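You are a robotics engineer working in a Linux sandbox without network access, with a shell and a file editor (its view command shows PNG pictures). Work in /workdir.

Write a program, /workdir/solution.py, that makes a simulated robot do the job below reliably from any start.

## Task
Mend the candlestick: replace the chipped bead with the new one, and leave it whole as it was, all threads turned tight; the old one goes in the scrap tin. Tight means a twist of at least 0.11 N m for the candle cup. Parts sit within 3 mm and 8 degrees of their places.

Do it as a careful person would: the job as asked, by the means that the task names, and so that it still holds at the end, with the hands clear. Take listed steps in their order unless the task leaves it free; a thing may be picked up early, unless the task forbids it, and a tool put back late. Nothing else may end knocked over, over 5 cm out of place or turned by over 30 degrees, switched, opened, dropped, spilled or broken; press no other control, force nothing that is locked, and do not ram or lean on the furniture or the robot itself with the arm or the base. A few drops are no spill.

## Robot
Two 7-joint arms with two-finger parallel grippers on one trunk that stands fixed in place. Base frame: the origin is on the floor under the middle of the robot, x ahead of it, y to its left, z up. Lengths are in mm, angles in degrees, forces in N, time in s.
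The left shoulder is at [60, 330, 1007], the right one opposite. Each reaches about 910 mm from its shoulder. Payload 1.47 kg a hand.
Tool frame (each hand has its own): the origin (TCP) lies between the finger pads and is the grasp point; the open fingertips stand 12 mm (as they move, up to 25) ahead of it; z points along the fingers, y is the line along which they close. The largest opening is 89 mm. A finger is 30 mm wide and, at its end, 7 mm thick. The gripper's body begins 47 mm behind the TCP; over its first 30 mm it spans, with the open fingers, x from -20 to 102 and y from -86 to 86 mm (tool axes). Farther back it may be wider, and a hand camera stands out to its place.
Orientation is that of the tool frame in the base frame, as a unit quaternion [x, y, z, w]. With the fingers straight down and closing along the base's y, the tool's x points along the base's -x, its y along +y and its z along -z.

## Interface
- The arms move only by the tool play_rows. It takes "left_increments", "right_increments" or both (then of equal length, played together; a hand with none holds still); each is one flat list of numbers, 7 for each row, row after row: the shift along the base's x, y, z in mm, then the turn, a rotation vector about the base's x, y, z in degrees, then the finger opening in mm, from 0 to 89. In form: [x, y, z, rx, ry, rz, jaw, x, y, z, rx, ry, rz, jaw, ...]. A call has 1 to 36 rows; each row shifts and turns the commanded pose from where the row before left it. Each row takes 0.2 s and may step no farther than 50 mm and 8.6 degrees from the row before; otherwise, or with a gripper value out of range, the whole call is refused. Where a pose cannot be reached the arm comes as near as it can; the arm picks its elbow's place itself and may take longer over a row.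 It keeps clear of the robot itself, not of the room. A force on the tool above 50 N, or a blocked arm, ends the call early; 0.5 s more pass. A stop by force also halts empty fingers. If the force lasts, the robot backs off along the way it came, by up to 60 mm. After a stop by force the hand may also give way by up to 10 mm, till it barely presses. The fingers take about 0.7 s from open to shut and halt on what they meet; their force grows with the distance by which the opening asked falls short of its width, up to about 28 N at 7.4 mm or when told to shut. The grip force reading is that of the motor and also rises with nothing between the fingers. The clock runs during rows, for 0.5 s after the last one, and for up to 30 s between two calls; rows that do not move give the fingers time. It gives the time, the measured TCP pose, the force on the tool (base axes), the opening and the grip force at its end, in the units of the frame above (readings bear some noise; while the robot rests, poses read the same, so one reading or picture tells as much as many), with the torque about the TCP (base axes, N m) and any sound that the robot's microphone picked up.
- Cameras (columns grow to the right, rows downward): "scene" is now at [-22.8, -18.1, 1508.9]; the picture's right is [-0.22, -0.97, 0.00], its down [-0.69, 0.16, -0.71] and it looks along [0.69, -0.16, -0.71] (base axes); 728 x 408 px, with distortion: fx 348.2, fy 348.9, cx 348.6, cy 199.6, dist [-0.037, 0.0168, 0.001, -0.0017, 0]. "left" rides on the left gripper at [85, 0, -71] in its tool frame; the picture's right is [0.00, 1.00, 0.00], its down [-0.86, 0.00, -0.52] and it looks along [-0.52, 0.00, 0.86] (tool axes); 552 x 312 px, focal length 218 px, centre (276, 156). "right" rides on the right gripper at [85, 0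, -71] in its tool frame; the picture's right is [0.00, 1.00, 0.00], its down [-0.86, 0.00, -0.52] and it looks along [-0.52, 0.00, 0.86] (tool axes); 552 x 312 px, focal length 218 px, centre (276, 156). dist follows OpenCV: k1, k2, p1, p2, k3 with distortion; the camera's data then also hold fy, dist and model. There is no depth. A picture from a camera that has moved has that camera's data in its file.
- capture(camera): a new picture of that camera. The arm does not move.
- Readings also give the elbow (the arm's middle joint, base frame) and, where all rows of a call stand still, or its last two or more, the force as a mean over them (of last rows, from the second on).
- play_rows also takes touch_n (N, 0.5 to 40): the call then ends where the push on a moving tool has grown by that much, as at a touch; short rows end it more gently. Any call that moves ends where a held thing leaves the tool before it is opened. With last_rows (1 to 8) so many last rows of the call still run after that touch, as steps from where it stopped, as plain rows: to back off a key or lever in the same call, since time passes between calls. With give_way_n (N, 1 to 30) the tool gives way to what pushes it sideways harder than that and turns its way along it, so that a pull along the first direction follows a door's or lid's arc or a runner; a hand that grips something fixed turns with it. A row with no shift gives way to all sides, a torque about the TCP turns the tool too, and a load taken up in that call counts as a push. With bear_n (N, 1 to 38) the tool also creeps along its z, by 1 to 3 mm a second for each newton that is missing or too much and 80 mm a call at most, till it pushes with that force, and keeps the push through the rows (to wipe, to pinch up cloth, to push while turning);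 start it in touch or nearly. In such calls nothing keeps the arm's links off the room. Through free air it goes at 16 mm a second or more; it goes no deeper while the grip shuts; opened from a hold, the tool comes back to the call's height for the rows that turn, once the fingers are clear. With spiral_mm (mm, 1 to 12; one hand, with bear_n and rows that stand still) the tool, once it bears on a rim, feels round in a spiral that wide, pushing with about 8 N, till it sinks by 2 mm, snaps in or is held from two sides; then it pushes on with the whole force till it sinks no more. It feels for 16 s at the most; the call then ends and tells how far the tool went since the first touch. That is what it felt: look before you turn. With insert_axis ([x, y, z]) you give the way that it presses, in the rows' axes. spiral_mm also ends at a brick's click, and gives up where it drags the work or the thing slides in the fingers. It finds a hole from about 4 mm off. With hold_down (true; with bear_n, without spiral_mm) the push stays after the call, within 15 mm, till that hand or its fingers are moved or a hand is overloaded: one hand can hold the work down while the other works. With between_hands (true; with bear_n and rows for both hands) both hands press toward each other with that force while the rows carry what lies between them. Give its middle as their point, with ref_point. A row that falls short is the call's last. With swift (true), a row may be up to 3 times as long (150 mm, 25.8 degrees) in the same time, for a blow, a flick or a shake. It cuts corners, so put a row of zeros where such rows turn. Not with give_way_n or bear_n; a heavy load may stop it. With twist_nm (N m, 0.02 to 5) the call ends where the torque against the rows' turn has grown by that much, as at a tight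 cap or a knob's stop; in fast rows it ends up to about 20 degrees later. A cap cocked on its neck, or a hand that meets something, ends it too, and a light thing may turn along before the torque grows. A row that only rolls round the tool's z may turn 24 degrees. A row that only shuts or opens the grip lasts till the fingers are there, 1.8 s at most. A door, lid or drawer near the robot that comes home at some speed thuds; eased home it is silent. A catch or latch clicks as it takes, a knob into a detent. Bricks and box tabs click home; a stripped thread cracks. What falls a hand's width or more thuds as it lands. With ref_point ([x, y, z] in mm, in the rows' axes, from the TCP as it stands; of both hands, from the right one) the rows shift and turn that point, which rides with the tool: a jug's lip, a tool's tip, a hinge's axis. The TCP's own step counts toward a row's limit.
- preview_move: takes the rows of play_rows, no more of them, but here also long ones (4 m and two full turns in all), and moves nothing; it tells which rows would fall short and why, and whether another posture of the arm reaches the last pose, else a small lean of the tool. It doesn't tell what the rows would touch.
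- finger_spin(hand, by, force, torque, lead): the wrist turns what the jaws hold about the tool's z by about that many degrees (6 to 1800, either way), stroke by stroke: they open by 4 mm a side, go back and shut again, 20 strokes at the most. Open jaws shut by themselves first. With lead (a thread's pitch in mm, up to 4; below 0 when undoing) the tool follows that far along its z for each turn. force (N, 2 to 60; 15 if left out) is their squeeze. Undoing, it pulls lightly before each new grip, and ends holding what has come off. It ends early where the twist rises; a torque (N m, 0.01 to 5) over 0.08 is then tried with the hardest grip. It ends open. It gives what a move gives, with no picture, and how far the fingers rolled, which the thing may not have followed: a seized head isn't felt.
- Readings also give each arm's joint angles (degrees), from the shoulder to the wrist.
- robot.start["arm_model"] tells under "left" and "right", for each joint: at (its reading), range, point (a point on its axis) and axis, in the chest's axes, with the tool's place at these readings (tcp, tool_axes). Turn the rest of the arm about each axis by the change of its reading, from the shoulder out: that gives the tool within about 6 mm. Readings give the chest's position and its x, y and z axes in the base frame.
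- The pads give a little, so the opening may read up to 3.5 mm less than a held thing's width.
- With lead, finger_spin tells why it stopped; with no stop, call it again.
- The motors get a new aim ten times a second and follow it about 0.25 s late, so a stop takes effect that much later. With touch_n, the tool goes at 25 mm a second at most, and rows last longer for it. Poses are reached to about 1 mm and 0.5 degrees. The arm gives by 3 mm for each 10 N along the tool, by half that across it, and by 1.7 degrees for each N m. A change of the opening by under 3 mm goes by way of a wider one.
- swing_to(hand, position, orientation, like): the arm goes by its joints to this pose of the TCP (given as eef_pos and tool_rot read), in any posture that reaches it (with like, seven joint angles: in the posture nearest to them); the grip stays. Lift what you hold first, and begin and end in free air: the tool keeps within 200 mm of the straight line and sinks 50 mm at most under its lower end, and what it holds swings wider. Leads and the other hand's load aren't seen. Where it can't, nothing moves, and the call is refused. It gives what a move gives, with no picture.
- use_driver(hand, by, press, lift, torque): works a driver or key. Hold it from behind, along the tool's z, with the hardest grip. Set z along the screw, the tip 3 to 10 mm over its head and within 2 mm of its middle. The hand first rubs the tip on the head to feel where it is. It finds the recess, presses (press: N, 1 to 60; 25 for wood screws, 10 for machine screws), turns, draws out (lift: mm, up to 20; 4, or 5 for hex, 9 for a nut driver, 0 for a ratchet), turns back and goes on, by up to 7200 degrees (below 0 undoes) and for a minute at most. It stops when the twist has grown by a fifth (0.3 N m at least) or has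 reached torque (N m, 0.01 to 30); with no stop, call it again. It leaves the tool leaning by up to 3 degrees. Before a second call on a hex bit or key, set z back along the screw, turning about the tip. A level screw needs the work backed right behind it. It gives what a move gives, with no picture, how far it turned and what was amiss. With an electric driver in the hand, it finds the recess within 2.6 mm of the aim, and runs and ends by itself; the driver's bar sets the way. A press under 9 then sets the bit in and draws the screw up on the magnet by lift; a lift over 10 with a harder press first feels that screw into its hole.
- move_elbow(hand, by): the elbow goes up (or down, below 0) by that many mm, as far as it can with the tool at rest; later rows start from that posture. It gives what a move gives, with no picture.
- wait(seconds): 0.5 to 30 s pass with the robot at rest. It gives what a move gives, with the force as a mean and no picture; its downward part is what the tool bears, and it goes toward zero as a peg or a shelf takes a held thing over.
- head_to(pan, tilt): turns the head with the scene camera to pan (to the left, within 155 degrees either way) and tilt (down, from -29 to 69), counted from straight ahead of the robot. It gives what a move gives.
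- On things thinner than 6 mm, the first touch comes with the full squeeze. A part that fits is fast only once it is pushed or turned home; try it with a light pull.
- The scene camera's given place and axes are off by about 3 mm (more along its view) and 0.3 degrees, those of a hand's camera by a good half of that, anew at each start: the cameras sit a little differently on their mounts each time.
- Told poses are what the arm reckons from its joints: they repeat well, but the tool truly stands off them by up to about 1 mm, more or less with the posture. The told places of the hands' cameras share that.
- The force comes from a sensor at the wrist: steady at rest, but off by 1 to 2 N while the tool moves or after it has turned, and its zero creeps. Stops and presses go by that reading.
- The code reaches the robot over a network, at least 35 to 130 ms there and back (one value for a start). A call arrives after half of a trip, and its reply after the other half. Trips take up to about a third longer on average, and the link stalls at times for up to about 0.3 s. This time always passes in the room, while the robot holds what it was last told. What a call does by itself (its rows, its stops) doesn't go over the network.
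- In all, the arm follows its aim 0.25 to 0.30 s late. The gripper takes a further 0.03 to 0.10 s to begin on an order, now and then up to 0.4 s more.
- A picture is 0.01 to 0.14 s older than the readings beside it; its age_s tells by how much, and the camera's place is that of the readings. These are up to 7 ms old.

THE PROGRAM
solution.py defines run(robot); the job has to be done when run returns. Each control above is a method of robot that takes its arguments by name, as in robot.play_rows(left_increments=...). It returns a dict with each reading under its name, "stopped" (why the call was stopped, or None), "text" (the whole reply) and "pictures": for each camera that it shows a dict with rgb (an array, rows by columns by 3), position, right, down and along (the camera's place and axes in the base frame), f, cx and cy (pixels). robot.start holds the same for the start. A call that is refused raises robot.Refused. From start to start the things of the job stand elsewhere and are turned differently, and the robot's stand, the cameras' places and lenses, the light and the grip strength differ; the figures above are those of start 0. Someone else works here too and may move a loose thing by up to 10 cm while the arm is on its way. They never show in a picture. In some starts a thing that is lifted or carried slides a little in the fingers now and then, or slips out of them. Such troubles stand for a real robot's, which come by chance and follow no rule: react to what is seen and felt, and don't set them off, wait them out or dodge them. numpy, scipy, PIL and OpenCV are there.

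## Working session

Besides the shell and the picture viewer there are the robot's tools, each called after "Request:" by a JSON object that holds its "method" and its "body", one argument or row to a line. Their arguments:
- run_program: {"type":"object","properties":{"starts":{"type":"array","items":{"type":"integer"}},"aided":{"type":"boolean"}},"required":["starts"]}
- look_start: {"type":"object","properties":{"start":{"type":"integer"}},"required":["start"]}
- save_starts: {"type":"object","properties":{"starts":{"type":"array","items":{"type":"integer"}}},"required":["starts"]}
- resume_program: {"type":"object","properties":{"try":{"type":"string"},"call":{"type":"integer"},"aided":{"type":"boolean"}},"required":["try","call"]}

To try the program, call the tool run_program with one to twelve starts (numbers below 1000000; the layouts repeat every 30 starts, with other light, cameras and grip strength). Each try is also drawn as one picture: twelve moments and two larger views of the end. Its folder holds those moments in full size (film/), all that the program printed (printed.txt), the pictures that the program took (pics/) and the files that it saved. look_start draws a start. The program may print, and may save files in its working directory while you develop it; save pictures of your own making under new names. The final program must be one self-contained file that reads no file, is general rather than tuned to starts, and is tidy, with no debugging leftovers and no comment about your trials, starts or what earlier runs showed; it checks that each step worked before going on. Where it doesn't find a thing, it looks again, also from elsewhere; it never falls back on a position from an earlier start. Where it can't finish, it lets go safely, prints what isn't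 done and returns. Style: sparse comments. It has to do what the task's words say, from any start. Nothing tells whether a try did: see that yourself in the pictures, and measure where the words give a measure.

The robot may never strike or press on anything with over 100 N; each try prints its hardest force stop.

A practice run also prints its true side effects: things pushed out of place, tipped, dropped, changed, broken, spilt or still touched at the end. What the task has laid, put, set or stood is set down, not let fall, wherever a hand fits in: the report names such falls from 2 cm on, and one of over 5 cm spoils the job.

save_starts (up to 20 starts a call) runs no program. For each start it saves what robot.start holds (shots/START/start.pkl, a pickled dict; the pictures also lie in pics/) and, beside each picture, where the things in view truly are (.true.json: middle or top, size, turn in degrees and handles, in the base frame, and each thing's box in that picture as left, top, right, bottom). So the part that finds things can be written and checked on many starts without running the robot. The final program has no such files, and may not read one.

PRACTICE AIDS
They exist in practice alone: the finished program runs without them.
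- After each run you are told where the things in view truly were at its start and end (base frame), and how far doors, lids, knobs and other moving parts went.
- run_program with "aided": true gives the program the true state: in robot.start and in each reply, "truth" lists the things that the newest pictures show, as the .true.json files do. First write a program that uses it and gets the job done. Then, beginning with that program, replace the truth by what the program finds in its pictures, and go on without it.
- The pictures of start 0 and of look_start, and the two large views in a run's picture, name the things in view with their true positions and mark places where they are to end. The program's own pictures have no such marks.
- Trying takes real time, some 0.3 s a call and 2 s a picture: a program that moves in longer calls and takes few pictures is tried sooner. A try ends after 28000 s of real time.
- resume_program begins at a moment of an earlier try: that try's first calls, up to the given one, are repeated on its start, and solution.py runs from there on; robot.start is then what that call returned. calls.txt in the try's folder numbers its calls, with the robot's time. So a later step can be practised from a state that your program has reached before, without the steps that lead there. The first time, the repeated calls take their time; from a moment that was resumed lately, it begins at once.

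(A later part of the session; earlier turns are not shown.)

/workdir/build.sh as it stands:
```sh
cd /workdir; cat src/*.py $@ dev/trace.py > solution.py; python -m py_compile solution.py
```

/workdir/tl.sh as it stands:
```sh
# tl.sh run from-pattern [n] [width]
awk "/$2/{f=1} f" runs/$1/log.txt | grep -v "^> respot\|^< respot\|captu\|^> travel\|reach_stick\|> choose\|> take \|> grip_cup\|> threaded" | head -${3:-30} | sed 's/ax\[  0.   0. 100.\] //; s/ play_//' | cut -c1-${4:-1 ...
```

View /workdir/v/m.png

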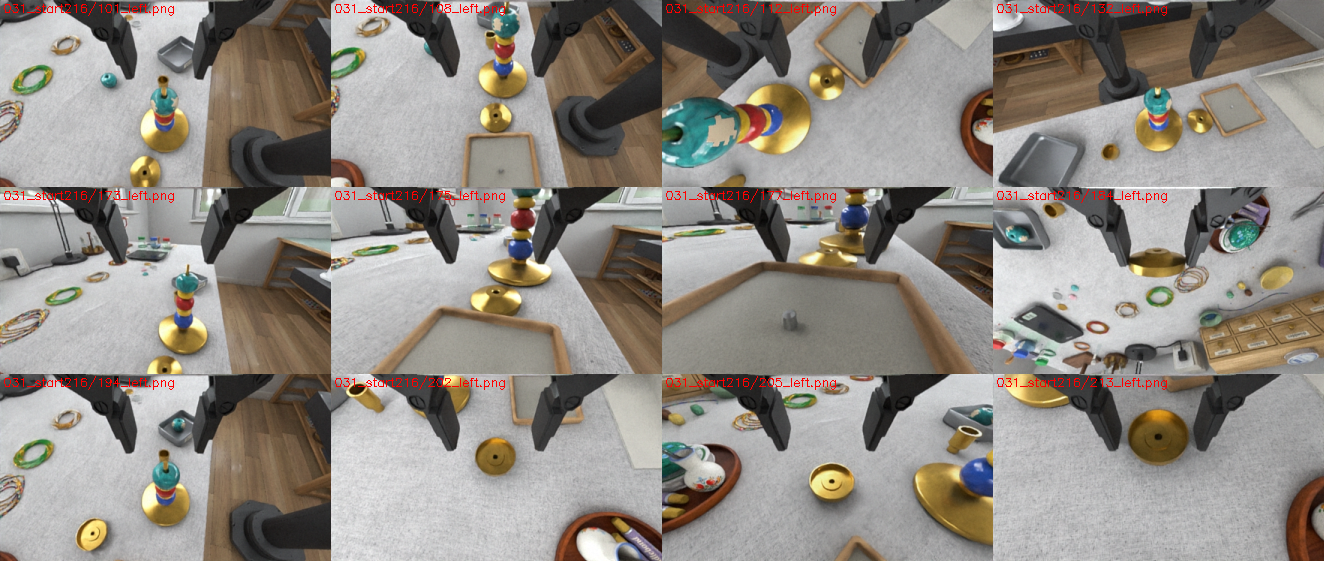

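Request:
{"method": "run_program", "body": {
  "starts": [220,221,222,223,224,225,226,227,228,229]
}}

```text
start 220: the program ran to its end; ended at 367 s after 198 calls; force stops 0; side effects: none; picture: runs/032_start220/film.png
truly, at the start (base frame, mm): candlestick foot middle [634.0, 90.0, 839.0], turned -39.0 degrees; large blue bead middle [634.0, 90.0, 801.0], turned -39.0 degrees; large yellow bead middle [634.0, 90.0, 823.0], turned -39.0 degrees; large red bead middle [634.0, 90.0, 843.0], turned -39.0 degrees; large yellow bead middle [634.0, 90.0, 863.0], turned -39.0 degrees; new bead middle [633.0, 212.0, 781.0], turned 62.0 degrees; brass drip dish middle [634.0, 90.0, 907.0], turned -39.0 degrees; candle cup middle [634.0, 90.0, 929.0], turned -39.0 degrees; chipped bead middle [634.0, 90.0, 885.0], turned -39.0 degrees; stick scrap top [620.0, -89.0, 764.0], turned -101.0 degrees
truly, at the end (base frame, mm): candlestick foot middle [633.0, 90.0, 839.0], turned -40.0 degrees; large blue bead middle [633.0, 90.0, 801.0], turned -40.0 degrees; large yellow bead middle [633.0, 90.0, 823.0], turned -40.0 degrees; large red bead middle [633.0, 90.0, 843.0], turned -40.0 degrees; large yellow bead middle [633.0, 90.0, 863.0], turned -41.0 degrees; new bead middle [633.0, 91.0, 885.0], turned -53.0 degrees; brass drip dish middle [632.0, 91.0, 907.0], turned -41.0 degrees; candle cup middle [633.0, 90.0, 929.0], turned 150.0 degrees; chipped bead middle [626.0, -87.0, 779.0], turned -58.0 degrees; stick scrap top [620.0, -89.0, 764.0], turned -101.0 degrees; candlestick leaflet middle [666.0, 559.0, 893.0], turned -91.0 degrees; spare bead tray middle [648.0, 242.0, 766.0], turned -99.0 degrees
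truly, parts that move: tape measure rewind button slides from 0 (shut) to 1 (open) mm: -0 at the start, -0 to -0 on the way, -0 at the end

start 221: the program ran to its end; ended at 368 s after 199 calls; force stops 0; side effects: none; picture: runs/032_start221/film.png
truly, at the start (base frame, mm): candlestick foot middle [504.0, 95.0, 839.0], turned -117.0 degrees; large blue bead middle [504.0, 95.0, 801.0], turned -117.0 degrees; large yellow bead middle [504.0, 95.0, 823.0], turned -117.0 degrees; large red bead middle [504.0, 95.0, 843.0], turned -117.0 degrees; large yellow bead middle [504.0, 95.0, 863.0], turned -117.0 degrees; new bead middle [590.0, 241.0, 775.0], turned -108.0 degrees; brass drip dish middle [504.0, 95.0, 907.0], turned -117.0 degrees; candle cup middle [504.0, 95.0, 929.0], turned -117.0 degrees; chipped bead middle [504.0, 95.0, 885.0], turned -117.0 degrees; stick scrap top [486.0, -122.0, 764.0], turned -100.0 degrees; spare bead tray middle [471.0, 266.0, 766.0], turned -87.0 degrees; scrap tin middle [486.0, -122.0, 774.0], turned -100.0 degrees; candlestick leaflet middle [520.0, 580.0, 893.0], turned -90.0 degrees; small flowered vase middle [699.0, 303.0, 789.0], turned -150.0 degrees
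truly, at the end (base frame, mm): candlestick foot middle [504.0, 95.0, 839.0], turned -118.0 degrees; large blue bead middle [504.0, 95.0, 801.0], turned -118.0 degrees; large yellow bead middle [504.0, 95.0, 823.0], turned -118.0 degrees; large red bead middle [504.0, 95.0, 843.0], turned -118.0 degrees; large yellow bead middle [504.0, 95.0, 863.0], turned -118.0 degrees; new bead middle [505.0, 95.0, 885.0], turned -123.0 degrees; brass drip dish middle [504.0, 96.0, 907.0], turned -118.0 degrees; candle cup middle [504.0, 95.0, 929.0], turned 74.0 degrees; chipped bead middle [494.0, -121.0, 779.0], turned -130.0 degrees; stick scrap top [486.0, -122.0, 764.0], turned -100.0 degrees; spare bead tray middle [471.0, 266.0, 766.0], turned -87.0 degrees; candlestick leaflet middle [520.0, 580.0, 893.0], turned -90.0 degrees; kitchen scale tare button middle [679.0, -475.0, 779.0], slid to -0.0 (shut 0.0, open 2.0); small flowered vase middle [699.0, 303.0, 789.0], turned -150.0 degrees; glue tube cap middle [695.0, 335.0, 770.0], turned -48.0 degrees; tape measure rewind button middle [752.0, 334.0, 802.0], slid to -0.0 (shut 0.0, open 1.0)
truly, parts that move: tape measure rewind button slides from 0 (shut) to 1 (open) mm: -0 at the start, -0 to -0 on the way, -0 at the end; kitchen scale tare button slides from 0 (shut) to 2 (open) mm: -0 at the start, -0 to -0 on the way, -0 at the end; packing drawer slides from 0 (shut) to 320 (open) mm: 0 at the start, 0 to 0 on the way, 0 at the end

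start 222: the program ran to its end; ended at 538 s after 272 calls; force stops 0; side effects: none; picture: runs/032_start222/film.png
truly, at the start (base frame, mm): candlestick foot middle [567.0, 104.0, 839.0], turned -86.0 degrees; large blue bead middle [567.0, 104.0, 801.0], turned -86.0 degrees; large yellow bead middle [567.0, 104.0, 823.0], turned -86.0 degrees; large red bead middle [567.0, 104.0, 843.0], turned -86.0 degrees; large yellow bead middle [567.0, 104.0, 863.0], turned -86.0 degrees; new bead middle [743.0, 91.0, 775.0], turned -56.0 degrees; brass drip dish middle [567.0, 104.0, 907.0], turned -86.0 degrees; candle cup middle [567.0, 104.0, 929.0], turned -86.0 degrees; chipped bead middle [567.0, 104.0, 885.0], turned -86.0 degrees; stick scrap top [560.0, -95.0, 764.0], turned -102.0 degrees; scrap tin middle [560.0, -95.0, 774.0], turned -102.0 degrees; spare bead tray middle [515.0, 265.0, 766.0], turned -90.0 degrees
truly, at the end (base frame, mm): candlestick foot middle [576.0, 109.0, 839.0], turned -162.0 degrees; large blue bead middle [576.0, 109.0, 801.0], turned -162.0 degrees; large yellow bead middle [576.0, 109.0, 823.0], turned -162.0 degrees; large red bead middle [576.0, 109.0, 843.0], turned -163.0 degrees; large yellow bead middle [576.0, 109.0, 863.0], turned -163.0 degrees; new bead middle [576.0, 110.0, 885.0], turned -99.0 degrees; brass drip dish middle [576.0, 110.0, 907.0], turned -179.0 degrees; candle cup middle [576.0, 109.0, 929.0], turned 24.0 degrees; chipped bead middle [563.0, -94.0, 779.0], turned -104.0 degrees; stick scrap top [561.0, -95.0, 764.0], turned -102.0 degrees; spare bead tray middle [515.0, 265.0, 766.0], turned -90.0 degrees; candlestick leaflet middle [565.0, 579.0, 893.0], turned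 -88.0 degrees; long beading needle middle [755.0, 312.0, 827.0], turned -153.0 degrees; glue tube cap middle [728.0, 341.0, 770.0], turned -49.0 degrees; small flowered vase middle [749.0, 303.0, 789.0], turned -150.0 degrees; kitchen scale tare button middle [729.0, -475.0, 779.0], slid to -0.0 (shut 0.0, open 2.0)
truly, parts that move: tape measure rewind button slides from 0 (shut) to 1 (open) mm: -0 at the start, -0 to -0 on the way, -0 at the end; kitchen scale tare button slides from 0 (shut) to 2 (open) mm: -0 at the start, -0 to -0 on the way, -0 at the end

start 223: the program ran to its end; ended at 377 s after 199 calls; force stops 0; side effects: none; picture: runs/032_start223/film.png
truly, at the start (base frame, mm): candlestick foot middle [545.0, 15.0, 839.0], turned -92.0 degrees; large blue bead middle [545.0, 15.0, 801.0], turned -92.0 degrees; large yellow bead middle [545.0, 15.0, 823.0], turned -92.0 degrees; large red bead middle [545.0, 15.0, 843.0], turned -92.0 degrees; large yellow bead middle [545.0, 15.0, 863.0], turned -92.0 degrees; new bead middle [603.0, 108.0, 775.0], turned 91.0 degrees; brass drip dish middle [545.0, 15.0, 907.0], turned -92.0 degrees; candle cup middle [545.0, 15.0, 929.0], turned -92.0 degrees; chipped bead middle [545.0, 15.0, 885.0], turned -92.0 degrees; stick scrap top [559.0, -137.0, 764.0], turned -89.0 degrees; spare bead tray middle [522.0, 277.0, 766.0], turned -71.0 degrees; scrap tin middle [559.0, -137.0, 774.0], turned -89.0 degrees
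truly, at the end (base frame, mm): candlestick foot middle [544.0, 16.0, 839.0], turned -93.0 degrees; large blue bead middle [544.0, 16.0, 801.0], turned -93.0 degrees; large yellow bead middle [544.0, 16.0, 823.0], turned -93.0 degrees; large red bead middle [544.0, 16.0, 843.0], turned -94.0 degrees; large yellow bead middle [544.0, 16.0, 863.0], turned -94.0 degrees; new bead middle [543.0, 17.0, 885.0], turned -2.0 degrees; brass drip dish middle [544.0, 16.0, 907.0], turned -109.0 degrees; candle cup middle [544.0, 16.0, 929.0], turned 100.0 degrees; chipped bead middle [559.0, -138.0, 779.0], turned -59.0 degrees; stick scrap top [559.0, -137.0, 764.0], turned -89.0 degrees; spare bead tray middle [522.0, 277.0, 766.0], turned -71.0 degrees; candlestick leaflet middle [556.0, 578.0, 893.0], turned -91.0 degrees; kitchen scale tare button middle [729.0, -475.0, 779.0], slid to -0.0 (shut 0.0, open 2.0); small flowered vase middle [749.0, 303.0, 789.0], turned -150.0 degrees
truly, parts that move: packing drawer slides from 0 (shut) to 320 (open) mm: 0 at the start, 0 to 0 on the way, 0 at the end; tape measure rewind button slides from 0 (shut) to 1 (open) mm: -0 at the start, -0 to -0 on the way, -0 at the end; kitchen scale tare button slides from 0 (shut) to 2 (open) mm: -0 at the start, -0 to -0 on the way, -0 at the end

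start 224: the program ran to its end; ended at 426 s after 235 calls; force stops 0; side effects: none; picture: runs/032_start224/film.png
truly, at the start (base frame, mm): candlestick foot middle [522.0, 87.0, 839.0], turned -57.0 degrees; large blue bead middle [522.0, 87.0, 801.0], turned -57.0 degrees; large yellow bead middle [522.0, 87.0, 823.0], turned -57.0 degrees; large red bead middle [522.0, 87.0, 843.0], turned -57.0 degrees; large yellow bead middle [522.0, 87.0, 863.0], turned -57.0 degrees; new bead middle [685.0, 87.0, 775.0], turned 60.0 degrees; brass drip dish middle [522.0, 87.0, 907.0], turned -57.0 degrees; candle cup middle [522.0, 87.0, 929.0], turned -57.0 degrees; chipped bead middle [522.0, 87.0, 885.0], turned -57.0 degrees; stick scrap top [541.0, -79.0, 764.0], turned -84.0 degrees; spare bead tray middle [560.0, 331.0, 766.0], turned -103.0 degrees; scrap tin middle [541.0, -79.0, 774.0], turned -84.0 degrees
truly, at the end (base frame, mm): candlestick foot middle [522.0, 86.0, 839.0], turned -57.0 degrees; large blue bead middle [522.0, 86.0, 801.0], turned -57.0 degrees; large yellow bead middle [522.0, 86.0, 823.0], turned -57.0 degrees; large red bead middle [522.0, 86.0, 843.0], turned -58.0 degrees; large yellow bead middle [522.0, 86.0, 863.0], turned -58.0 degrees; new bead middle [521.0, 85.0, 885.0], turned -15.0 degrees; brass drip dish middle [522.0, 85.0, 907.0], turned -28.0 degrees; candle cup middle [522.0, 86.0, 929.0], turned 119.0 degrees; chipped bead middle [538.0, -85.0, 779.0], turned -24.0 degrees; stick scrap top [541.0, -79.0, 764.0], turned -84.0 degrees; spare bead tray middle [560.0, 331.0, 766.0], turned -103.0 degrees; candlestick leaflet middle [574.0, 633.0, 893.0], turned -90.0 degrees; small flowered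 vase middle [749.0, 353.0, 789.0], turned -150.0 degrees; kitchen scale tare button middle [729.0, -425.0, 779.0], slid to -0.0 (shut 0.0, open 2.0); scrap tin middle [541.0, -79.0, 774.0], turned -84.0 degrees
truly, parts that move: kitchen scale tare button slides from 0 (shut) to 2 (open) mm: -0 at the start, -0 to -0 on the way, -0 at the end; packing drawer slides from 0 (shut) to 320 (open) mm: 0 at the start, 0 to 0 on the way, 0 at the end; tape measure rewind button slides from 0 (shut) to 1 (open) mm: -0 at the start, -0 to -0 on the way, -0 at the end
Setback: the new bead does not slide down the rod.

start 225: the program ran to its end; ended at 378 s after 204 calls; force stops 0; side effects: none; picture: runs/032_start225/film.png
truly, at the start (base frame, mm): candlestick foot middle [599.0, 88.0, 839.0], turned -90.0 degrees; large blue bead middle [599.0, 88.0, 801.0], turned -90.0 degrees; large yellow bead middle [599.0, 88.0, 823.0], turned -90.0 degrees; large red bead middle [599.0, 88.0, 843.0], turned -90.0 degrees; large yellow bead middle [599.0, 88.0, 863.0], turned -90.0 degrees; new bead middle [680.0, 260.0, 775.0], turned -118.0 degrees; brass drip dish middle [599.0, 88.0, 907.0], turned -90.0 degrees; candle cup middle [599.0, 88.0, 929.0], turned -90.0 degrees; chipped bead middle [599.0, 88.0, 885.0], turned -90.0 degrees; stick scrap top [804.0, 66.0, 764.0], turned -85.0 degrees
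truly, at the end (base frame, mm): candlestick foot middle [598.0, 88.0, 839.0], turned -91.0 degrees; large blue bead middle [598.0, 88.0, 801.0], turned -91.0 degrees; large yellow bead middle [598.0, 88.0, 823.0], turned -91.0 degrees; large red bead middle [598.0, 88.0, 843.0], turned -91.0 degrees; large yellow bead middle [598.0, 88.0, 863.0], turned -92.0 degrees; new bead middle [598.0, 88.0, 885.0], turned -133.0 degrees; brass drip dish middle [598.0, 88.0, 907.0], turned -167.0 degrees; candle cup middle [598.0, 88.0, 929.0], turned 94.0 degrees; chipped bead middle [823.0, 68.0, 779.0], turned -57.0 degrees; stick scrap top [804.0, 66.0, 764.0], turned -85.0 degrees; spare bead tray middle [573.0, 298.0, 766.0], turned -81.0 degrees; candlestick leaflet middle [609.0, 618.0, 893.0], turned -87.0 degrees
truly, parts that move: tape measure rewind button slides from 0 (shut) to 1 (open) mm: -0 at the start, -0 to -0 on the way, -0 at the end

start 226: the program ran to its end; ended at 399 s after 206 calls; force stops 0; side effects: none; picture: runs/032_start226/film.png
truly, at the start (base frame, mm): candlestick foot middle [672.0, 202.0, 839.0], turned -85.0 degrees; large blue bead middle [672.0, 202.0, 801.0], turned -85.0 degrees; large yellow bead middle [672.0, 202.0, 823.0], turned -85.0 degrees; large red bead middle [672.0, 202.0, 843.0], turned -85.0 degrees; large yellow bead middle [672.0, 202.0, 863.0], turned -85.0 degrees; new bead middle [635.0, 103.0, 775.0], turned 173.0 degrees; brass drip dish middle [672.0, 202.0, 907.0], turned -85.0 degrees; candle cup middle [672.0, 202.0, 929.0], turned -85.0 degrees; chipped bead middle [672.0, 202.0, 885.0], turned -85.0 degrees; stick scrap top [667.0, -14.0, 764.0], turned -103.0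 degrees; scrap tin middle [667.0, -14.0, 774.0], turned -103.0 degrees
truly, at the end (base frame, mm): candlestick foot middle [671.0, 200.0, 839.0], turned -84.0 degrees; large blue bead middle [671.0, 200.0, 801.0], turned -84.0 degrees; large yellow bead middle [671.0, 200.0, 823.0], turned -85.0 degrees; large red bead middle [671.0, 200.0, 843.0], turned -85.0 degrees; large yellow bead middle [671.0, 200.0, 863.0], turned -85.0 degrees; new bead middle [670.0, 199.0, 885.0], turned -96.0 degrees; brass drip dish middle [670.0, 199.0, 907.0], turned -88.0 degrees; candle cup middle [671.0, 200.0, 929.0], turned 102.0 degrees; chipped bead middle [675.0, -15.0, 779.0], turned -99.0 degrees; stick scrap top [667.0, -14.0, 764.0], turned -103.0 degrees; spare bead tray middle [658.0, 353.0, 766.0], turned -67.0 degrees
truly, parts that move: tape measure rewind button slides from 0 (shut) to 1 (open) mm: -0 at the start, -0 to -0 on the way, -0 at the end

start 227: the program ran to its end; ended at 356 s after 196 calls; force stops 0; side effects: none; picture: runs/032_start227/film.png
truly, at the start (base frame, mm): candlestick foot middle [534.0, 101.0, 839.0], turned -153.0 degrees; large blue bead middle [534.0, 101.0, 801.0], turned -153.0 degrees; large yellow bead middle [534.0, 101.0, 823.0], turned -153.0 degrees; large red bead middle [534.0, 101.0, 843.0], turned -153.0 degrees; large yellow bead middle [534.0, 101.0, 863.0], turned -153.0 degrees; new bead middle [552.0, 236.0, 781.0], turned -129.0 degrees; brass drip dish middle [534.0, 101.0, 907.0], turned -153.0 degrees; candle cup middle [534.0, 101.0, 929.0], turned -153.0 degrees; chipped bead middle [534.0, 101.0, 885.0], turned -153.0 degrees; stick scrap top [553.0, -98.0, 764.0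], turned -66.0 degrees; scrap tin middle [553.0, -98.0, 774.0], turned -66.0 degrees; spare bead tray middle [538.0, 270.0, 766.0], turned -101.0 degrees
truly, at the end (base frame, mm): candlestick foot middle [534.0, 102.0, 839.0], turned -154.0 degrees; large blue bead middle [534.0, 102.0, 801.0], turned -154.0 degrees; large yellow bead middle [534.0, 102.0, 823.0], turned -154.0 degrees; large red bead middle [534.0, 102.0, 843.0], turned -155.0 degrees; large yellow bead middle [534.0, 102.0, 863.0], turned -155.0 degrees; new bead middle [533.0, 102.0, 885.0], turned 174.0 degrees; brass drip dish middle [535.0, 102.0, 907.0], turned -156.0 degrees; candle cup middle [534.0, 102.0, 929.0], turned 29.0 degrees; chipped bead middle [552.0, -100.0, 779.0], turned -119.0 degrees; stick scrap top [553.0, -98.0, 764.0], turned -66.0 degrees; spare bead tray middle [538.0, 270.0, 766.0], turned -101.0 degrees; candlestick leaflet middle [576.0, 596.0, 893.0], turned -90.0 degrees; glue tube cap middle [728.0, 341.0, 770.0], turned -49.0 degrees; small flowered vase middle [749.0, 303.0, 789.0], turned -150.0 degrees; kitchen scale tare button middle [729.0, -475.0, 779.0], slid to -0.0 (shut 0.0, open 2.0); glue tube cap middle [745.0, 335.0, 770.0], turned -48.0 degrees
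truly, parts that move: tape measure rewind button slides from 0 (shut) to 1 (open) mm: -0 at the start, -0 to -0 on the way, -0 at the end; kitchen scale tare button slides from 0 (shut) to 2 (open) mm: -0 at the start, -0 to -0 on the way, -0 at the end

start 228: the program ran to its end; ended at 362 s after 196 calls; force stops 0; side effects: none; picture: runs/032_start228/film.png
truly, at the start (base frame, mm): candlestick foot middle [680.0, -60.0, 839.0], turned -97.0 degrees; large blue bead middle [680.0, -60.0, 801.0], turned -97.0 degrees; large yellow bead middle [680.0, -60.0, 823.0], turned -97.0 degrees; large red bead middle [680.0, -60.0, 843.0], turned -97.0 degrees; large yellow bead middle [680.0, -60.0, 863.0], turned -97.0 degrees; new bead middle [629.0, 169.0, 775.0], turned -150.0 degrees; brass drip dish middle [680.0, -60.0, 907.0], turned -97.0 degrees; candle cup middle [680.0, -60.0, 929.0], turned -97.0 degrees; chipped bead middle [680.0, -60.0, 885.0], turned -97.0 degrees; stick scrap top [535.0, -140.0, 764.0], turned -102.0 degrees; scrap tin middle [535.0, -140.0, 774.0], turned -102.0 degrees; spare bead tray middle [528.0, 297.0, 766.0], turned -105.0 degrees
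truly, at the end (base frame, mm): candlestick foot middle [680.0, -61.0, 839.0], turned -98.0 degrees; large blue bead middle [680.0, -61.0, 801.0], turned -98.0 degrees; large yellow bead middle [680.0, -61.0, 823.0], turned -98.0 degrees; large red bead middle [680.0, -61.0, 843.0], turned -98.0 degrees; large yellow bead middle [680.0, -61.0, 863.0], turned -99.0 degrees; new bead middle [680.0, -61.0, 885.0], turned -143.0 degrees; brass drip dish middle [680.0, -61.0, 907.0], turned -99.0 degrees; candle cup middle [680.0, -61.0, 929.0], turned 75.0 degrees; chipped bead middle [544.0, -145.0, 779.0], turned -128.0 degrees; stick scrap top [535.0, -140.0, 764.0], turned -102.0 degrees; candlestick leaflet middle [558.0, 596.0, 893.0], turned -89.0 degrees; spare bead tray middle [528.0, 297.0, 766.0], turned -105.0 degrees; scrap tin middle [535.0, -140.0, 774.0], turned -102.0 degrees; round medallion blank middle [720.0, -255.0, 762.0], turned -90.0 degrees
truly, parts that move: packing drawer slides from 0 (shut) to 320 (open) mm: 0 at the start, 0 to 0 on the way, 0 at the end; tape measure rewind button slides from 0 (shut) to 1 (open) mm: -0 at the start, -0 to -0 on the way, -0 at the end

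start 229: the program ran to its end; ended at 371 s after 202 calls; force stops 0; side effects: none; picture: runs/032_start229/film.png
truly, at the start (base frame, mm): candlestick foot middle [627.0, 40.0, 839.0], turned -123.0 degrees; large blue bead middle [627.0, 40.0, 801.0], turned -123.0 degrees; large yellow bead middle [627.0, 40.0, 823.0], turned -123.0 degrees; large red bead middle [627.0, 40.0, 843.0], turned -123.0 degrees; large yellow bead middle [627.0, 40.0, 863.0], turned -123.0 degrees; new bead middle [609.0, 174.0, 775.0], turned 60.0 degrees; brass drip dish middle [627.0, 40.0, 907.0], turned -123.0 degrees; candle cup middle [627.0, 40.0, 929.0], turned -123.0 degrees; chipped bead middle [627.0, 40.0, 885.0], turned -123.0 degrees; stick scrap top [542.0, -130.0, 764.0], turned -114.0 degrees; scrap tin middle [542.0, -130.0, 774.0], turned -114.0 degrees; spare bead tray middle [532.0, 283.0, 766.0], turned -101.0 degrees
truly, at the end (base frame, mm): candlestick foot middle [628.0, 40.0, 839.0], turned -124.0 degrees; large blue bead middle [628.0, 40.0, 801.0], turned -124.0 degrees; large yellow bead middle [628.0, 40.0, 823.0], turned -124.0 degrees; large red bead middle [628.0, 40.0, 843.0], turned -125.0 degrees; large yellow bead middle [628.0, 40.0, 863.0], turned -125.0 degrees; new bead middle [628.0, 39.0, 885.0], turned 60.0 degrees; brass drip dish middle [629.0, 39.0, 907.0], turned -126.0 degrees; candle cup middle [628.0, 40.0, 929.0], turned 56.0 degrees; chipped bead middle [544.0, -130.0, 779.0], turned -120.0 degrees; stick scrap top [542.0, -130.0, 764.0], turned -114.0 degrees; spare bead tray middle [532.0, 283.0, 766.0], turned -101.0 degrees; candlestick leaflet middle [566.0, 580.0, 893.0], turned -89.0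 degrees; kitchen scale tare button middle [729.0, -475.0, 779.0], slid to -0.0 (shut 0.0, open 2.0); small flowered vase middle [749.0, 303.0, 789.0], turned -150.0 degrees
truly, parts that move: tape measure rewind button slides from 0 (shut) to 1 (open) mm: -0 at the start, -0 to -0 on the way, -0 at the end; packing drawer slides from 0 (shut) to 320 (open) mm: 0 at the start, 0 to 0 on the way, 0 at the end; kitchen scale tare button slides from 0 (shut) to 2 (open) mm: -0 at the start, -0 to -0 on the way, -0 at the end
```

```bash
cd /workdir; awk '{d=$2-p; p=$2; printf "%s:%s%.1f ", $1, ($4=="capture"?"C":($4=="play_rows"?"":$4)), d}' runs/032_start222/calls.txt; echo; echo;  awk '{d=$2-p; p=$2; printf "%s:%s%.1f ", $1, ($4=="capture"?"C":($4=="play_rows"?"":$4)), d}' runs/032_start221/calls.txt; echo; echo;  awk '{d=$2-p; p=$2; printf "%s:%s%.1f ", $1, ($4=="capture"?"C":($4=="play_rows"?"":$4)), d}' runs/032_start224/calls.txt | cut -c600-; sh build.sh
```

```text
1:swing_to2.5 2:swing_to2.0 3:C0.1 4:10.5 5:C0.1 6:2.4 7:C0.0 8:2.0 9:C0.1 10:2.0 11:move_elbow1.2 12:C0.0 13:2.2 14:1.7 15:1.2 16:3.4 17:1.5 18:1.5 19:1.0 20:3.4 21:1.3 22:3.4 23:1.3 24:1.1 25:1.6 26:3.5 27:1.2 28:3.4 29:1.5 30:1.4 31:1.1 32:3.6 33:1.0 34:3.5 35:1.3 36:1.4 37:1.0 38:3.5 39:1.0 40:3.4 41:1.5 42:1.5 43:1.1 44:3.5 45:1.3 46:3.4 47:1.3 48:1.3 49:1.1 50:3.5 51:1.1 52:3.4 53:1.3 54:1.4 55:1.0 56:3.5 57:1.0 58:3.4 59:2.1 60:1.2 61:1.2 62:4.4 63:C0.1 64:1.8 65:1.6 66:1.6 67:1.2 68:1.0 69:2.9 70:2.3 71:C0.1 72:3.0 73:2.0 74:2.2 75:1.3 76:1.9 77:C0.1 78:2.8 79:2.4 80:1.8 81:1.2 82:1.1 83:1.9 84:1.5 85:C0.0 86:4.0 87:1.2 88:4.1 89:1.3 90:1.0 91:1.9 92:C0.1 93:3.7 94:3.0 95:2.0 96:1.3 97:1.0 98:2.2 99:0.9 100:C0.1 101:4.4 102:C0.1 103:2.4 104:C0.2 105:2.9 106:C0.0 107:1.6 108:2.1 109:1.9 110:C0.0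 111:1.8 112:4.0 113:1.0 114:2.4 115:2.9 116:1.5 117:1.7 118:1.1 119:1.5 120:2.0 121:C0.1 122:1.9 123:C0.1 124:2.9 125:C0.1 126:1.8 127:2.1 128:1.9 129:C0.0 130:2.1 131:4.0 132:1.4 133:1.9 134:1.4 135:1.1 136:1.5 137:1.6 138:C0.1 139:1.7 140:C0.1 141:2.9 142:C0.0 143:1.7 144:1.9 145:4.4 146:C0.1 147:1.6 148:3.6 149:1.1 150:1.9 151:5.2 152:1.5 153:1.5 154:1.1 155:3.4 156:1.0 157:4.1 158:1.0 159:3.5 160:1.0 161:4.0 162:2.0 163:3.7 164:1.0 165:4.2 166:1.4 167:3.4 168:1.1 169:4.0 170:2.0 171:3.5 172:1.1 173:4.1 174:2.0 175:3.4 176:1.1 177:4.1 178:1.9 179:2.8 180:1.0 181:6.2 182:1.0 183:1.7 184:1.0 185:0.9 186:1.4 187:1.1 188:6.1 189:1.1 190:1.7 191:1.5 192:3.8 193:1.1 194:6.0 195:1.1 196:1.6 197:1.0 198:3.9 199:1.2 200:6.0 201:1.2 202:1.4 203:1.0 204:3.6 205:1.1 206:6.0 207:1.1 208:1.4 209:1.1 210:0.8 211:1.6 212:1.2 213:6.0 214:1.1 215:1.5 216:1.1 217:0.8 218:1.4 219:1.3 220:6.0 221:1.1 222:1.6 223:1.0 224:4.1 225:1.2 226:6.0 227:1.1 228:1.7 229:1.0 230:3.1 231:1.2 232:6.0 233:1.0 234:1.0 235:1.0 236:3.3 237:1.0 238:6.1 239:1.0 240:1.5 241:1.0 242:0.9 243:1.4 244:1.0 245:6.1 246:1.1 247:1.4 248:1.1 249:3.8 250:1.0 251:6.9 252:1.1 253:1.5 254:1.1 255:3.2 256:1.1 257:4.3 258:1.1 259:0.8 260:1.2 261:1.0 262:1.8 263:1.0 264:1.3 265:0.8 266:1.1 267:2.8 268:1.2 269:1.2 270:1.5 271:3.2 272:C0.1 

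1:swing_to2.7 2:swing_to1.9 3:C0.1 4:10.1 5:C0.0 6:2.4 7:C0.1 8:1.9 9:C0.1 10:2.0 11:move_elbow0.9 12:C0.1 13:2.0 14:1.4 15:1.2 16:3.4 17:1.1 18:1.1 19:1.0 20:3.5 21:1.0 22:3.4 23:1.3 24:1.3 25:1.0 26:3.4 27:1.0 28:3.5 29:1.4 30:1.3 31:1.0 32:3.4 33:1.3 34:3.4 35:1.1 36:1.1 37:1.0 38:3.5 39:1.2 40:3.4 41:1.1 42:1.2 43:1.0 44:3.5 45:1.0 46:3.4 47:1.4 48:1.3 49:1.0 50:3.4 51:1.2 52:3.5 53:1.3 54:1.2 55:1.1 56:3.4 57:1.1 58:3.4 59:2.0 60:1.3 61:1.1 62:4.9 63:C0.0 64:2.0 65:1.6 66:2.2 67:1.2 68:1.0 69:2.1 70:1.6 71:C0.1 72:3.0 73:1.7 74:2.2 75:1.3 76:1.4 77:C0.1 78:2.1 79:1.6 80:1.8 81:1.2 82:1.0 83:2.0 84:1.7 85:C0.1 86:4.0 87:1.7 88:4.1 89:1.6 90:1.1 91:2.0 92:C0.1 93:2.9 94:2.6 95:1.7 96:1.2 97:1.0 98:1.9 99:0.8 100:C0.1 101:4.2 102:C0.1 103:1.7 104:C0.1 105:2.8 106:C0.1 107:1.2 108:2.2 109:1.7 110:C0.1 111:1.8 112:4.0 113:2.6 114:1.7 115:1.3 116:1.1 117:1.5 118:1.5 119:C0.1 120:1.9 121:C0.1 122:2.9 123:C0.1 124:1.0 125:1.8 126:2.2 127:1.6 128:C0.1 129:1.8 130:3.8 131:1.2 132:2.0 133:1.7 134:1.3 135:1.1 136:1.4 137:2.3 138:C0.1 139:2.4 140:C0.1 141:2.7 142:C0.1 143:1.5 144:1.9 145:4.9 146:C0.1 147:1.5 148:4.0 149:4.6 150:1.1 151:1.3 152:1.0 153:3.4 154:1.2 155:4.1 156:1.1 157:3.5 158:1.0 159:4.1 160:1.0 161:3.6 162:1.8 163:4.0 164:1.0 165:3.6 166:1.2 167:4.8 168:1.8 169:3.4 170:1.0 171:4.8 172:1.8 173:3.4 174:1.1 175:4.0 176:1.0 177:2.4 178:1.0 179:6.5 180:1.0 181:1.8 182:1.0 183:1.4 184:1.0 185:6.3 186:1.0 187:1.3 188:1.0 189:2.2 190:1.0 191:1.1 192:0.8 193:1.0 194:3.0 195:1.2 196:1.0 197:1.4 198:3.1 199:C0.1 

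 83:1.9 84:2.2 85:C0.0 86:3.9 87:1.2 88:4.1 89:1.3 90:2.4 91:C0.4 92:2.6 93:2.4 94:1.7 95:1.2 96:1.8 97:2.0 98:0.8 99:C0.1 100:4.3 101:C0.1 102:1.6 103:C0.0 104:3.7 105:C0.1 106:1.5 107:2.2 108:2.7 109:C0.1 110:1.9 111:3.7 112:1.1 113:3.3 114:1.3 115:2.7 116:1.3 117:1.9 118:C0.1 119:2.0 120:1.6 121:1.7 122:1.2 123:1.0 124:1.9 125:3.6 126:C0.0 127:2.0 128:C0.0 129:1.9 130:C0.1 131:C0.4 132:5.6 133:C0.1 134:1.8 135:3.1 136:C0.0 137:2.2 138:2.4 139:C0.1 140:1.8 141:C0.1 142:2.7 143:C0.1 144:2.0 145:2.2 146:1.8 147:C0.1 148:1.8 149:3.8 150:1.0 151:2.7 152:2.6 153:1.6 154:1.5 155:1.0 156:1.4 157:1.7 158:C0.0 159:1.8 160:C0.1 161:2.9 162:C0.0 163:2.1 164:2.8 165:1.8 166:C0.0 167:2.8 168:4.0 169:1.2 170:1.9 171:1.4 172:1.0 173:1.4 174:1.6 175:C0.1 176:1.8 177:C0.0 178:2.8 179:C0.1 180:1.7 181:1.8 182:4.5 183:C0.0 184:1.6 185:3.6 186:4.6 187:1.1 188:1.2 189:1.0 190:3.6 191:1.1 192:4.0 193:1.0 194:3.4 195:1.0 196:4.0 197:1.0 198:3.4 199:1.0 200:4.2 201:1.0 202:3.4 203:1.0 204:4.0 205:1.1 206:3.4 207:1.0 208:4.0 209:1.0 210:3.5 211:1.0 212:4.0 213:1.0 214:2.4 215:1.0 216:6.0 217:1.1 218:1.3 219:1.4 220:1.4 221:1.2 222:7.0 223:1.0 224:1.4 225:1.0 226:1.2 227:1.0 228:1.0 229:0.9 230:1.0 231:2.8 232:1.2 233:1.0 234:3.6 235:C0.1 
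```

View /workdir/runs/032_start222/film.png

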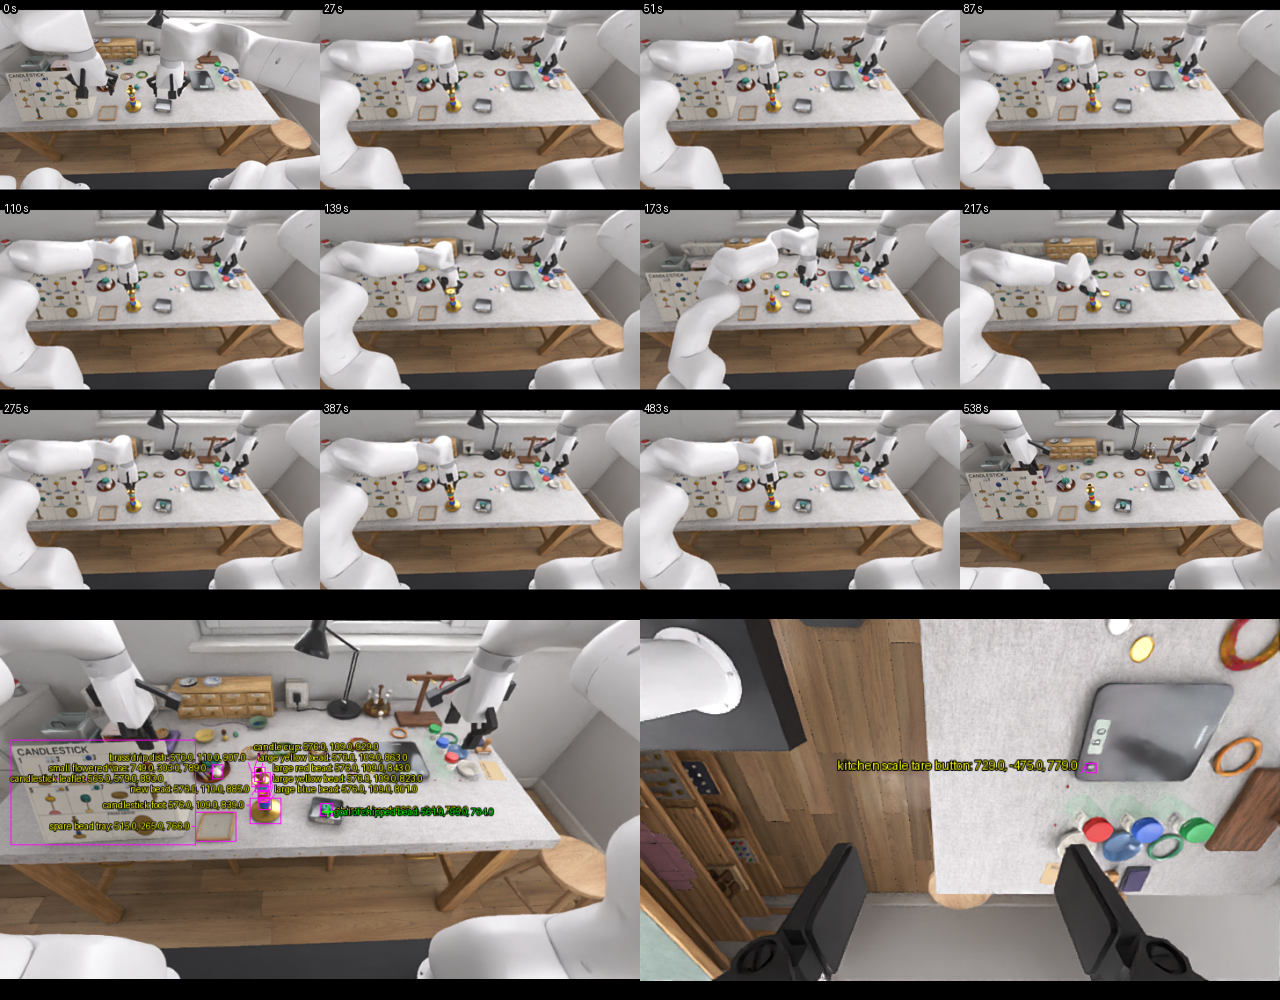

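Request:
{"method": "run_program", "body": {
  "starts": [222,224],
  "aided": true
}}

```text
start 222: the program ran to its end; ended at 394 s after 210 calls; force stops 0; side effects: none; picture: runs/033_start222/film.png
truly, at the start (base frame, mm): candlestick foot middle [567.0, 104.0, 839.0], turned -86.0 degrees; large blue bead middle [567.0, 104.0, 801.0], turned -86.0 degrees; large yellow bead middle [567.0, 104.0, 823.0], turned -86.0 degrees; large red bead middle [567.0, 104.0, 843.0], turned -86.0 degrees; large yellow bead middle [567.0, 104.0, 863.0], turned -86.0 degrees; new bead middle [743.0, 91.0, 775.0], turned -56.0 degrees; brass drip dish middle [567.0, 104.0, 907.0], turned -86.0 degrees; candle cup middle [567.0, 104.0, 929.0], turned -86.0 degrees; chipped bead middle [567.0, 104.0, 885.0], turned -86.0 degrees; stick scrap top [560.0, -95.0, 764.0], turned -102.0 degrees; scrap tin middle [560.0, -95.0, 774.0], turned -102.0 degrees; spare bead tray middle [515.0, 265.0, 766.0], turned -90.0 degrees
truly, at the end (base frame, mm): candlestick foot middle [566.0, 106.0, 839.0], turned -85.0 degrees; large blue bead middle [566.0, 106.0, 801.0], turned -85.0 degrees; large yellow bead middle [566.0, 106.0, 823.0], turned -86.0 degrees; large red bead middle [566.0, 106.0, 843.0], turned -86.0 degrees; large yellow bead middle [566.0, 106.0, 863.0], turned -86.0 degrees; new bead middle [565.0, 106.0, 885.0], turned -63.0 degrees; brass drip dish middle [566.0, 105.0, 907.0], turned -48.0 degrees; candle cup middle [566.0, 106.0, 929.0], turned 103.0 degrees; chipped bead middle [564.0, -94.0, 779.0], turned -88.0 degrees; stick scrap top [560.0, -95.0, 764.0], turned -102.0 degrees; spare bead tray middle [515.0, 265.0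, 766.0], turned -90.0 degrees; candlestick leaflet middle [565.0, 579.0, 893.0], turned -88.0 degrees; glue tube cap middle [728.0, 341.0, 770.0], turned -49.0 degrees; small flowered vase middle [749.0, 303.0, 789.0], turned -150.0 degrees; kitchen scale tare button middle [729.0, -475.0, 779.0], slid to -0.0 (shut 0.0, open 2.0); glue tube cap middle [745.0, 335.0, 770.0], turned -48.0 degrees
truly, parts that move: tape measure rewind button slides from 0 (shut) to 1 (open) mm: -0 at the start, -0 to -0 on the way, -0 at the end; kitchen scale tare button slides from 0 (shut) to 2 (open) mm: -0 at the start, -0 to -0 on the way, -0 at the end

start 224: the program ran to its end; ended at 376 s after 203 calls; force stops 0; side effects: none; picture: runs/033_start224/film.png
truly, at the start (base frame, mm): candlestick foot middle [522.0, 87.0, 839.0], turned -57.0 degrees; large blue bead middle [522.0, 87.0, 801.0], turned -57.0 degrees; large yellow bead middle [522.0, 87.0, 823.0], turned -57.0 degrees; large red bead middle [522.0, 87.0, 843.0], turned -57.0 degrees; large yellow bead middle [522.0, 87.0, 863.0], turned -57.0 degrees; new bead middle [685.0, 87.0, 775.0], turned 60.0 degrees; brass drip dish middle [522.0, 87.0, 907.0], turned -57.0 degrees; candle cup middle [522.0, 87.0, 929.0], turned -57.0 degrees; chipped bead middle [522.0, 87.0, 885.0], turned -57.0 degrees; stick scrap top [541.0, -79.0, 764.0], turned -84.0 degrees; spare bead tray middle [560.0, 331.0, 766.0], turned -103.0 degrees; scrap tin middle [541.0, -79.0, 774.0], turned -84.0 degrees
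truly, at the end (base frame, mm): candlestick foot middle [522.0, 85.0, 839.0], turned -57.0 degrees; large blue bead middle [522.0, 85.0, 801.0], turned -57.0 degrees; large yellow bead middle [522.0, 85.0, 823.0], turned -58.0 degrees; large red bead middle [522.0, 85.0, 843.0], turned -58.0 degrees; large yellow bead middle [522.0, 85.0, 863.0], turned -58.0 degrees; new bead middle [521.0, 85.0, 885.0], turned -15.0 degrees; brass drip dish middle [521.0, 85.0, 907.0], turned -74.0 degrees; candle cup middle [522.0, 85.0, 929.0], turned 137.0 degrees; chipped bead middle [540.0, -83.0, 779.0], turned -24.0 degrees; stick scrap top [541.0, -79.0, 764.0], turned -84.0 degrees; spare bead tray middle [560.0, 331.0, 766.0], turned -103.0 degrees; candlestick leaflet middle [574.0, 633.0, 893.0], turned -90.0 degrees; small flowered vase middle [749.0, 353.0, 789.0], turned -150.0 degrees; kitchen scale tare button middle [729.0, -425.0, 779.0], slid to -0.0 (shut 0.0, open 2.0); scrap tin middle [541.0, -79.0, 774.0], turned -84.0 degrees
truly, parts that move: kitchen scale tare button slides from 0 (shut) to 2 (open) mm: -0 at the start, -0 to -0 on the way, -0 at the end; packing drawer slides from 0 (shut) to 320 (open) mm: 0 at the start, 0 to 0 on the way, 0 at the end; tape measure rewind button slides from 0 (shut) to 1 (open) mm: -0 at the start, -0 to -0 on the way, -0 at the end
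```

```bash
cd /workdir; ls dev; sh tl.sh 033_start222 "> tighten" 60 250 | tail -28
```

```text
calib.py
e1.py
e10.py
e2.py
e3.py
e4.py
e5.py
e6.py
e7.py
e8.py
e9.py
inject.py
kin.py
lib0.py
probe.py
tools.py
trace.py
vis0.py
190 358.1 l n1 d[0. 0. 0. 0.] j0 -> [566.7 106.4 947.3] [16.8 0. -0.2] F[1.0 -2.3 -1.3] T0.01 w26.4 HELD[-0.8 0.1 18.3 0.2]
191 365.1 l n27 d[ 0. 0. 0. -80.] j0 bear_=8 give_=1 twist=0.21 -> [566.4 105.9 946.7] [-62.9 -0.5 0.1] F[0.2 0.0 7.9] T0.07 w26.4 <new 565 106 885 -63 0> <dish 566 105 907 -48 0> <cup 566 106 929 129 0>
192 366.1 l n7 d[0. 0. 7. 0.] j0 touch=3.0 -> [566.4 105.9 946.7] [-63.1 -0.4 0.2] F[3.0 -1.0 0.0] T-0.05 w26.4 !TOUCH 2
193 367.6 l n7 d[0. 0. 7. 0.] j0 touch=3.0 -> [566.2 106.0 946.7] [-63.2 -0.4 0.1] F[3.2 -0.9 0.2] T-0.02 w26.4 !TOUCH 4
< threaded True cpu 0.0
194 368.6 l n1 d[0. 0. 0. 0.] j36 -> [565.2 106.0 947.0] [-63.2 -0.2 -0.3] F[-0.1 0.0 0.1] T0.0 w36.3
195 370.1 l n4 d[1.3 0.9 1. 79.3] j36 -> [566.5 106.5 947.9] [16.2 0.1 -0.1] F[0.1 -0.2 -0.5] T-0.01 w36.3
196 371.1 l n1 d[0. 0. 0. 0.] j0 -> [566.6 106.2 947.9] [16.2 0.1 -0.2] F[0.6 -1.3 -0.3] T0.01 w26.7 HELD[-0.6 -0. 18.9 0.3]
197 375.9 l n27 d[ 0. 0. 0. -80.] j0 bear_=8 give_=1 twist=0.21 -> [566.6 106.0 947.4] [-11.4 0.2 0.1] F[0.1 -0.4 0.0] T-0.17 w26.7 !stopped in row 11 (left hand): the torque grew by the amount asked; the commanded pose is now the measured one <cup 5
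198 376.9 l n1 d[0. 0. 0. 0.] j37 -> [566.6 106.0 947.5] [-11.4 0.1 0.1] F[0.0 0.0 -0.3] T-0.01 w36.9
199 377.9 l n2 d[-0.1 0.9 0.5 27.5] j37 -> [566.5 107.6 947.8] [16.3 0.2 0. ] F[-0.2 -0.1 -0.7] T-0.02 w36.9
200 379.2 l n1 d[0. 0. 0. 0.] j0 -> [566.7 106.5 948.3] [16.2 0.1 0. ] F[1.4 -2.4 -0.3] T0.01 w26.7 HELD[-0.8 0.3 19.3 0.1]
201 381.0 l n27 d[ 0. 0. 0. -80.] j0 bear_=8 give_=1 twist=0.21 -> [567.4 106.3 947.3] [8.1 -0.2 -0. ] F[0.2 -0.6 0.0] T-0.15 w26.7 !stopped in row 5 (left hand): the torque grew by the amount asked; the commanded pose is now the measured one
202 382.1 l n1 d[0. 0. 0. 0.] j37 -> [567.4 106.3 947.3] [8.1 -0.2 -0. ] F[-0.1 -0.2 -0.3] T-0.01 w36.9
> inspect
203 383.1 l n2 d[0. 0. 27.7 -0. ] j37 -> [567.5 106.4 975.1] [8.1 -0.2 -0. ] F[-0.1 -0.2 -0.5] T0.0 w36.9
204 383.9 l n1 d[-0.9 0.5 11.5 -0. ] j37 -> [565.9 107.0 986.4] [8.1 -0.2 -0. ] F[-0.3 -0.4 -0.6] T-0.01 w36.9
205 384.9 l n1 d[0. 0. 0. 0.] j20 -> [566.1 107.1 986.7] [8.1 -0.2 -0. ] F[0.1 -0.2 -0.5] T0.0 w19.5
206 388.0 l n13 d[ 0. 0. -19.1 0. ] j20 touch=3.0 -> [566.8 106.6 973.0] [8.1 -0.2 -0. ] F[-0.2 0.1 0.6] T0.01 w19.5 !TOUCH 12
207 389.2 l n4 d[0. 0. -5.4 0. ] j20 touch=3.0 -> [566.8 106.6 973.0] [8.1 -0.2 -0. ] F[-0.1 0.2 0.4] T-0.01 w19.5 !TOUCH 3
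208 390.2 l n2 d[0. 0. 15. 0.] j20 -> [566.6 106.9 987.7] [8.1 -0.3 -0.1] F[0.1 0.0 0.0] T-0.01 w19.5
209 393.7 l n14 d[-76.4 223.1 149.3 -98.1] j20 -> [489.9 329.6 1138.0] [-89.9 -0. 0.3] F[0.3 0.5 1.1] T0.01 w19.5
> check_tin [view]
> find_tin [view] [562.5 -92.5 760. ] 130
   tin (array([560., -90., 760.]), 78.0, 0.9161454439163208)
< find_tin True cpu 0.8
> sightings chipped bead [view]
< sightings [[570.6 -88.9 775. ]] cpu 0.0
```

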